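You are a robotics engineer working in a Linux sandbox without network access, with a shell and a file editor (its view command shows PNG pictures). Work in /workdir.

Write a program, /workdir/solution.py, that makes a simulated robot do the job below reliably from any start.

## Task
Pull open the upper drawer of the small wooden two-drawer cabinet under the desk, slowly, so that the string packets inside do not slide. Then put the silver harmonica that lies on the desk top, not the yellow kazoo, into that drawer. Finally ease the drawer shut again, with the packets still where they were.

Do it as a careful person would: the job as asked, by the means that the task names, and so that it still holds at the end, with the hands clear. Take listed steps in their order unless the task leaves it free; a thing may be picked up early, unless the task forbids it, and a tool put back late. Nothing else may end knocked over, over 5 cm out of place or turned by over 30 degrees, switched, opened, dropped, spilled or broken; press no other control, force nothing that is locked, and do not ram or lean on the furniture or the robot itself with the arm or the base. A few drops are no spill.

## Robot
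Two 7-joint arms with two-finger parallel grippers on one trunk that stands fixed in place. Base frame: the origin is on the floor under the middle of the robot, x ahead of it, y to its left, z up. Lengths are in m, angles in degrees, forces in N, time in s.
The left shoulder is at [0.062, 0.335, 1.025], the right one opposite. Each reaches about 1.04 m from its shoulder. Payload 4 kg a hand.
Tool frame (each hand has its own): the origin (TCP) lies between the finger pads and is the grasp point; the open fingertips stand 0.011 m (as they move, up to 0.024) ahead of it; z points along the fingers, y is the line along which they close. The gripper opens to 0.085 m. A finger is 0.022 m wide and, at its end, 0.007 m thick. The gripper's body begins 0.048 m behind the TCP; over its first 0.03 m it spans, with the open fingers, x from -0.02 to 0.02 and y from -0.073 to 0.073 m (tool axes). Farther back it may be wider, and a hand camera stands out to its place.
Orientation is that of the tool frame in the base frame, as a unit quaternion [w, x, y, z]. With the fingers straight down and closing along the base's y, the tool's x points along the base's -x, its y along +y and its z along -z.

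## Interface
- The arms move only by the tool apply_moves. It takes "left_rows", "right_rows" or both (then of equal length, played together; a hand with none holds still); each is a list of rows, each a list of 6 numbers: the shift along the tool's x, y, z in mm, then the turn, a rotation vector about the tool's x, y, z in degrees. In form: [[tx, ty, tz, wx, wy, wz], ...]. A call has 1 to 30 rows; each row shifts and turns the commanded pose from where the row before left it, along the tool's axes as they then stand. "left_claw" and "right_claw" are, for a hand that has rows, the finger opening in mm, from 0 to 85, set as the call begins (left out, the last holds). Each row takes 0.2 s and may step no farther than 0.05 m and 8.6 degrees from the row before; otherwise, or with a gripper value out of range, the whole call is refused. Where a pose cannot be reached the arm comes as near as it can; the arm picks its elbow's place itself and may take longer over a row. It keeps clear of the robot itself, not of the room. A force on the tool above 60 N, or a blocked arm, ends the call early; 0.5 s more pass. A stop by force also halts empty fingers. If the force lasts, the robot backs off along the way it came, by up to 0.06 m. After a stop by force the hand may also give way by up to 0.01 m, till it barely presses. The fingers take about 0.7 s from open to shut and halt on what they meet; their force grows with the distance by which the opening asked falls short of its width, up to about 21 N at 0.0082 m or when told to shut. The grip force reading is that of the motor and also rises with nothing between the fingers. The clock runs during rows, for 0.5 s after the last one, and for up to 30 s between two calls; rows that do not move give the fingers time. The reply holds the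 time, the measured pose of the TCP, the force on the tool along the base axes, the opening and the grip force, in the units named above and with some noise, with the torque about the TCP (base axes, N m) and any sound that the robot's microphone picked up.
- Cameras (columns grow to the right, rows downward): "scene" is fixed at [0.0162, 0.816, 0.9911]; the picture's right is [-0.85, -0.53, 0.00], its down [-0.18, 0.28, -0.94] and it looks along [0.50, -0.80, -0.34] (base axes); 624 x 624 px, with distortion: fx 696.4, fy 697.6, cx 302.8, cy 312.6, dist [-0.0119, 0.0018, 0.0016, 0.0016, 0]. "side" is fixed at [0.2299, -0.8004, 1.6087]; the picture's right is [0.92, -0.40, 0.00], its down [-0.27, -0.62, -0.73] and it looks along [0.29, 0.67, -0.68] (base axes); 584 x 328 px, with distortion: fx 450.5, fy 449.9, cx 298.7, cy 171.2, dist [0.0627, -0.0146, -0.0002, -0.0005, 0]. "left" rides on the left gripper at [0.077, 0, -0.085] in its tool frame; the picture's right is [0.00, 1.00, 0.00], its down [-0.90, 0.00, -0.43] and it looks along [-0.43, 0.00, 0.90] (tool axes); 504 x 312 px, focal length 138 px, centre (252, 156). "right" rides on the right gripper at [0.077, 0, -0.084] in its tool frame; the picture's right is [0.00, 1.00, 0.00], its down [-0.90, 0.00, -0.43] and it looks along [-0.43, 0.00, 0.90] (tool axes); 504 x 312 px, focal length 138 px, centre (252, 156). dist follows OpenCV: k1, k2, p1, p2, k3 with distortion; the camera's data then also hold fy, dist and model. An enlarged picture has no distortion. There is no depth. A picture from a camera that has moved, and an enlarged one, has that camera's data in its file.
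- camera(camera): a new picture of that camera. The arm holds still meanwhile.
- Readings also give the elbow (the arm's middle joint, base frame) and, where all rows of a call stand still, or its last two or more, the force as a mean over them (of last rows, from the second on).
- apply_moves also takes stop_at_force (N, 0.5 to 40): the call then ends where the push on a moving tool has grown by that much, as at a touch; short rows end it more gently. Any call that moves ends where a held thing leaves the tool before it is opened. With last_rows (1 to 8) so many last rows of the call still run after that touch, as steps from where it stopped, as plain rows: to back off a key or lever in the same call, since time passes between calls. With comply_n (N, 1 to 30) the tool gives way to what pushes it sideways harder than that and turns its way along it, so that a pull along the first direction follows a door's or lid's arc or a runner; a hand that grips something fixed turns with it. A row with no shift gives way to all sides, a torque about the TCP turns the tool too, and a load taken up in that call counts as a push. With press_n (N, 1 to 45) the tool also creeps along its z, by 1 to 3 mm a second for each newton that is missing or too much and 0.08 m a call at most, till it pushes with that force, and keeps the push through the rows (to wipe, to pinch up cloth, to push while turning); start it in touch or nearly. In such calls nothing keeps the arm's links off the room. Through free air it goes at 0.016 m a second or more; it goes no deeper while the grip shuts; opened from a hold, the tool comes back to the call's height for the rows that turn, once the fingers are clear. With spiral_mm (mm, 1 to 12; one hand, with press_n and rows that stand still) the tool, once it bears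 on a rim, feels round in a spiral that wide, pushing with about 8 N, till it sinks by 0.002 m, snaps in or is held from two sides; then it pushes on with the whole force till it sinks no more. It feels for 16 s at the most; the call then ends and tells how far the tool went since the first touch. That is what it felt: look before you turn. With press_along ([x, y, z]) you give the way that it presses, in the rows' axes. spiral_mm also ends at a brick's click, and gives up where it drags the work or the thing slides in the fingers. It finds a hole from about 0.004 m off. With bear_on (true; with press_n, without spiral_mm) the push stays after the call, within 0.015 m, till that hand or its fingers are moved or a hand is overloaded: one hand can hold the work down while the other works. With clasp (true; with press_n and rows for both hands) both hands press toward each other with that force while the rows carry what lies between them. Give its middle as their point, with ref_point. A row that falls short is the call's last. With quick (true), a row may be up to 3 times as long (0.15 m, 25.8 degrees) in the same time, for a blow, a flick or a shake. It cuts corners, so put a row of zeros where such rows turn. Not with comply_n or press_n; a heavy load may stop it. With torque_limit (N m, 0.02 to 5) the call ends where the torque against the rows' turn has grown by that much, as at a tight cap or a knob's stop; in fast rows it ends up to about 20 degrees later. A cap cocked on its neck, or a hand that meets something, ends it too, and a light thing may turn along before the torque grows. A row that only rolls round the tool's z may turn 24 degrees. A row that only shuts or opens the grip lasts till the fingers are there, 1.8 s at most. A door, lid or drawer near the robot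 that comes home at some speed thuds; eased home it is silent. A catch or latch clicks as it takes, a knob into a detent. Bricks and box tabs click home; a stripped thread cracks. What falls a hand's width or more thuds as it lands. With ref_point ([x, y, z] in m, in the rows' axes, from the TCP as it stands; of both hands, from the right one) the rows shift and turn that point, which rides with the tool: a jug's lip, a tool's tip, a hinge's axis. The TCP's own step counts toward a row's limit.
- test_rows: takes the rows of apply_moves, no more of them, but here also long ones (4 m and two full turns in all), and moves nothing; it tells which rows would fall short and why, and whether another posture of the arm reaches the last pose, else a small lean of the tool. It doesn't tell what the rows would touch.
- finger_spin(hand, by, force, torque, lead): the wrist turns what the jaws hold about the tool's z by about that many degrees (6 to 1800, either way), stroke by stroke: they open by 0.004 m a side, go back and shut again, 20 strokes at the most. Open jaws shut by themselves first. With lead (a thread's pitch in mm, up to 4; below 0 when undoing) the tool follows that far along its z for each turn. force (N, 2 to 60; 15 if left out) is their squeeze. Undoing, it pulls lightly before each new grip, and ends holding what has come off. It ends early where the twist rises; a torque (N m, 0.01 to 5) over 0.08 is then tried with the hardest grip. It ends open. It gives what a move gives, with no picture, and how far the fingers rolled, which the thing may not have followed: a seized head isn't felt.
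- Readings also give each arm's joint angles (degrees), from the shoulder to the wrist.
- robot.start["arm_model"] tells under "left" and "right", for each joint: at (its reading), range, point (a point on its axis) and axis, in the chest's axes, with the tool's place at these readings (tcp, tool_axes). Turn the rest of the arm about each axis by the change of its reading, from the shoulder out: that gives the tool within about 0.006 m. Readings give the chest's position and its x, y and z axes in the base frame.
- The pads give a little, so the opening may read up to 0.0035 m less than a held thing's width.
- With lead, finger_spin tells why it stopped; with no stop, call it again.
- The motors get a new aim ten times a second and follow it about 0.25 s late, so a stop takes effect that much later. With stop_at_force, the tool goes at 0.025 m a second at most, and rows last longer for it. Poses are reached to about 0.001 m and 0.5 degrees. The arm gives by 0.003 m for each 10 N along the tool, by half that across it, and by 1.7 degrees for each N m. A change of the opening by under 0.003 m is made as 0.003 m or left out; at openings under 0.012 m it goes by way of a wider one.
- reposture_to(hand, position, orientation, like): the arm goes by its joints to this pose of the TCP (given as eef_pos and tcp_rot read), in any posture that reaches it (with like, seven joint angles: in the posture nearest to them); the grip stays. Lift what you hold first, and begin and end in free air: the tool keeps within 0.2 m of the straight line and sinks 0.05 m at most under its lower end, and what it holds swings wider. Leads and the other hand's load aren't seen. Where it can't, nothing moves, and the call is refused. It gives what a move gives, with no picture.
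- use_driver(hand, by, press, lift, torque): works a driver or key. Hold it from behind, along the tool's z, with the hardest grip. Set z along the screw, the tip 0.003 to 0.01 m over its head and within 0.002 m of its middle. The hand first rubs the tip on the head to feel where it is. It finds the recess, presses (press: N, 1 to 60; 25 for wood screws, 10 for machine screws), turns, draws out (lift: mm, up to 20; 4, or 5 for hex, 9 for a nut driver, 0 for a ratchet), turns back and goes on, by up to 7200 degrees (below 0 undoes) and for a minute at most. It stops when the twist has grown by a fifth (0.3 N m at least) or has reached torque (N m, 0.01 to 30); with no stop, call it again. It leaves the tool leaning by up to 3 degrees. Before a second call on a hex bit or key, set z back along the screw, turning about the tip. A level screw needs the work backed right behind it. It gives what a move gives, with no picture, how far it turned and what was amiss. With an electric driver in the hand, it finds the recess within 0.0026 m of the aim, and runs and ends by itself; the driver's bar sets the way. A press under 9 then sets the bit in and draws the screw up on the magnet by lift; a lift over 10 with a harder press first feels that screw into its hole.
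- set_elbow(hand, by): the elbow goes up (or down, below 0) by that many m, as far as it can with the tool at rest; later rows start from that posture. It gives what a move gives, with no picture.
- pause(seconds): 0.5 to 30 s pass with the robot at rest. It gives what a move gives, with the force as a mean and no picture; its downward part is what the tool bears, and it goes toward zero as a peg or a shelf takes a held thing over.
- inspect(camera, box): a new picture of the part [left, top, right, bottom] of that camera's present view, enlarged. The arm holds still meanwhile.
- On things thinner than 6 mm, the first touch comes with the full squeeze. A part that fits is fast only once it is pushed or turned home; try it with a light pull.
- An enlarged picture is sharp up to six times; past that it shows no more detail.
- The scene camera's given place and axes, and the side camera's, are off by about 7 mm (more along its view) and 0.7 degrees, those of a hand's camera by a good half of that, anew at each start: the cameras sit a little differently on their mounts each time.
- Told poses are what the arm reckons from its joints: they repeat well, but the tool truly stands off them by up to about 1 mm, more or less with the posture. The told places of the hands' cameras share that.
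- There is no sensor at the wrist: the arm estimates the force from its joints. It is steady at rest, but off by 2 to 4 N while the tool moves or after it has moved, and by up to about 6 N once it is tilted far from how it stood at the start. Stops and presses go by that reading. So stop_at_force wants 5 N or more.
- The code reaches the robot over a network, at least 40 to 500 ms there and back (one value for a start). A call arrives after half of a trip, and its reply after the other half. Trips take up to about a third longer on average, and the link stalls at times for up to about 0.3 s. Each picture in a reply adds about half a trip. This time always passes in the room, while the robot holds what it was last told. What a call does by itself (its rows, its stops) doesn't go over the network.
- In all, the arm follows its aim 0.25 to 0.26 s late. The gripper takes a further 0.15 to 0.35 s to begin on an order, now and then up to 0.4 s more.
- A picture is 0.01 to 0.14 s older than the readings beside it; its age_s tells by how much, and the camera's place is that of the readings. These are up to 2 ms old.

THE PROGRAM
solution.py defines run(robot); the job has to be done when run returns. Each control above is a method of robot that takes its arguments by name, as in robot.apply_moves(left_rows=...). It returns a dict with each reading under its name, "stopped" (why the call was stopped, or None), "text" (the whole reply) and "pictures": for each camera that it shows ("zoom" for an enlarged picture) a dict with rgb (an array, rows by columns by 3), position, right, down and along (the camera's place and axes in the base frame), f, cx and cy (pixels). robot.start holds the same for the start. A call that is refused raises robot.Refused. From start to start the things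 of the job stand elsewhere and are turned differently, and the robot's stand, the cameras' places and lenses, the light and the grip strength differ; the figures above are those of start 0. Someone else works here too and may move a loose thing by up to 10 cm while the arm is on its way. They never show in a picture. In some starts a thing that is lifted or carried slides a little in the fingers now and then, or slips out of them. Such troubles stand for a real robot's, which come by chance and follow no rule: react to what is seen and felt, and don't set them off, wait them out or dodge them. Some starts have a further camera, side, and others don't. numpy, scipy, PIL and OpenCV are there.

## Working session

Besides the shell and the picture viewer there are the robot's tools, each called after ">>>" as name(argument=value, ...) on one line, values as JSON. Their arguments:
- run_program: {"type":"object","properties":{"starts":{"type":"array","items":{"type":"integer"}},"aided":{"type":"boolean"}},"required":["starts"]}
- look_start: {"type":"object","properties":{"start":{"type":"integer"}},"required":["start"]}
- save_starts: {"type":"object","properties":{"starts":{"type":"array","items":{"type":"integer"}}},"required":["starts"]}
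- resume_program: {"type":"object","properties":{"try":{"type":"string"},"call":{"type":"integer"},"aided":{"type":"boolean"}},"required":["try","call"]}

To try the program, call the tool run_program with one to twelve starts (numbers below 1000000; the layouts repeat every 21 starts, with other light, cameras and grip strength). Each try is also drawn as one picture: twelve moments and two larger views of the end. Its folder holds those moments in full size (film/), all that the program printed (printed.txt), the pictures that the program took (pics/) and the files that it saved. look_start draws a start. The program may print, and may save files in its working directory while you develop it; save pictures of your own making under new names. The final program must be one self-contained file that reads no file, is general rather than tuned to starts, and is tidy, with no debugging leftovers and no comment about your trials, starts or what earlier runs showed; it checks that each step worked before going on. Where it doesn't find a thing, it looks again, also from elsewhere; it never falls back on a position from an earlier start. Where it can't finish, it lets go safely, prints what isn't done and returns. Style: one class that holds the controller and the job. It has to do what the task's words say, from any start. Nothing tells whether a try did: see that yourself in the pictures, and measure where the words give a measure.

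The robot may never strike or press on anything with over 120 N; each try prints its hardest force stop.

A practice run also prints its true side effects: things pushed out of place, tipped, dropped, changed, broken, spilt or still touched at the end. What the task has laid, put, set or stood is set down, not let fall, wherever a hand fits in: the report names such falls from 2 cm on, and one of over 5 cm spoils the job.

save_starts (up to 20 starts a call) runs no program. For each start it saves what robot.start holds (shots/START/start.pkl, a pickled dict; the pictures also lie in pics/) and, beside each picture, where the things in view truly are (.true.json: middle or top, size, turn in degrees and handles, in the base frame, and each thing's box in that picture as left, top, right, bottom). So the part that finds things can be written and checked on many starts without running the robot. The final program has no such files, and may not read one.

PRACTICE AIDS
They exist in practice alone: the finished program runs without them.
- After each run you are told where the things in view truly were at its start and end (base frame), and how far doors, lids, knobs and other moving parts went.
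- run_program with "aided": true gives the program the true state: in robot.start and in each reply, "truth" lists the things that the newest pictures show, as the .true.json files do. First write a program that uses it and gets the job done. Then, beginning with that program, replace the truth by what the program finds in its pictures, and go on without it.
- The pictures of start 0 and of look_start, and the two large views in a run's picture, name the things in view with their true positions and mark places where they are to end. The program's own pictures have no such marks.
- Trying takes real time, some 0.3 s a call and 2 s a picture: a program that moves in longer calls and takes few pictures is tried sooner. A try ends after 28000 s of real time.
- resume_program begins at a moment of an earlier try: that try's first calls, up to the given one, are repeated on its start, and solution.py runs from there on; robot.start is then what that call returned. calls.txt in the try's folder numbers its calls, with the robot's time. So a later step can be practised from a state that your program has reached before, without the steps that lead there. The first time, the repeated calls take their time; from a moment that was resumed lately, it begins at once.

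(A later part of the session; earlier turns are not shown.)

View /workdir/viz/g145.png

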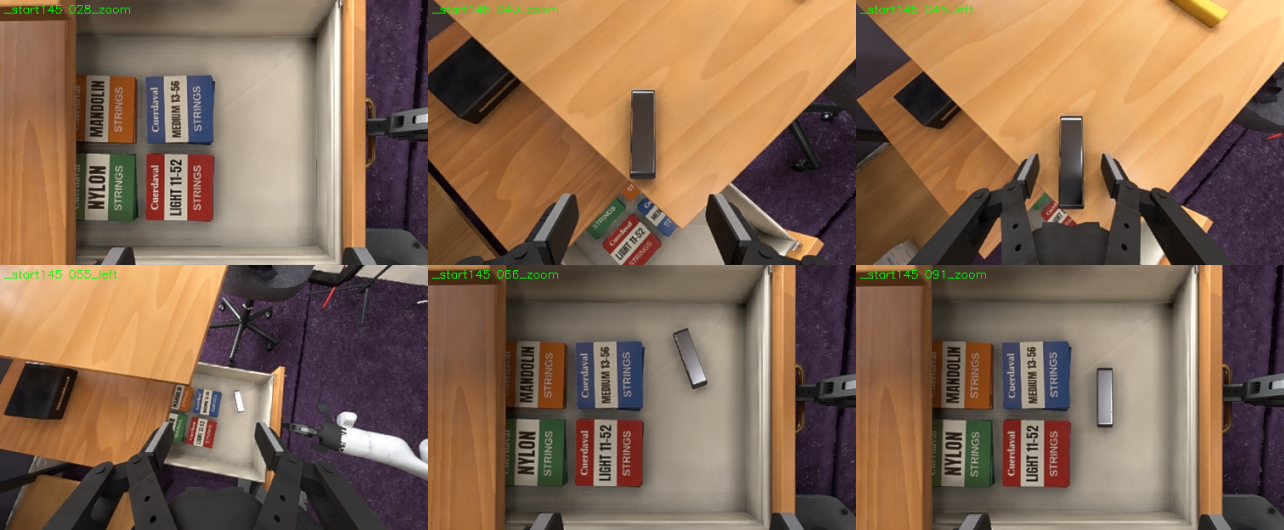

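View /workdir/viz/g.png

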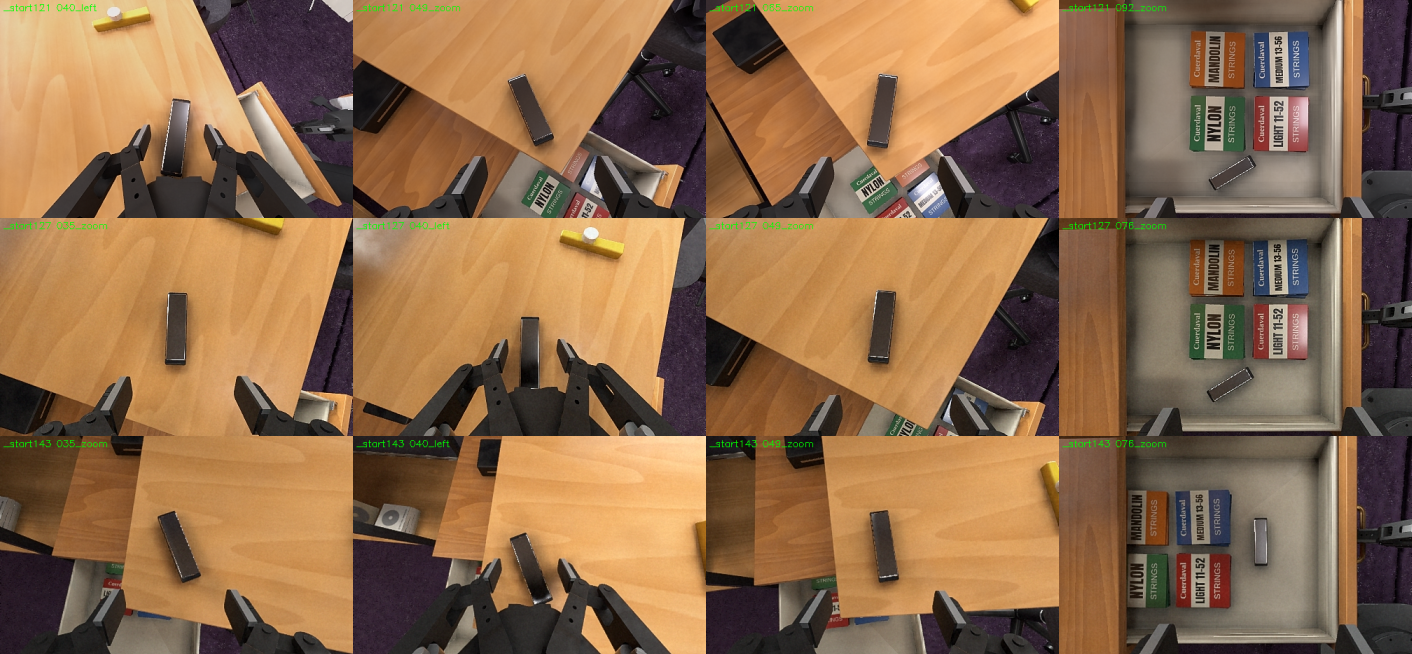

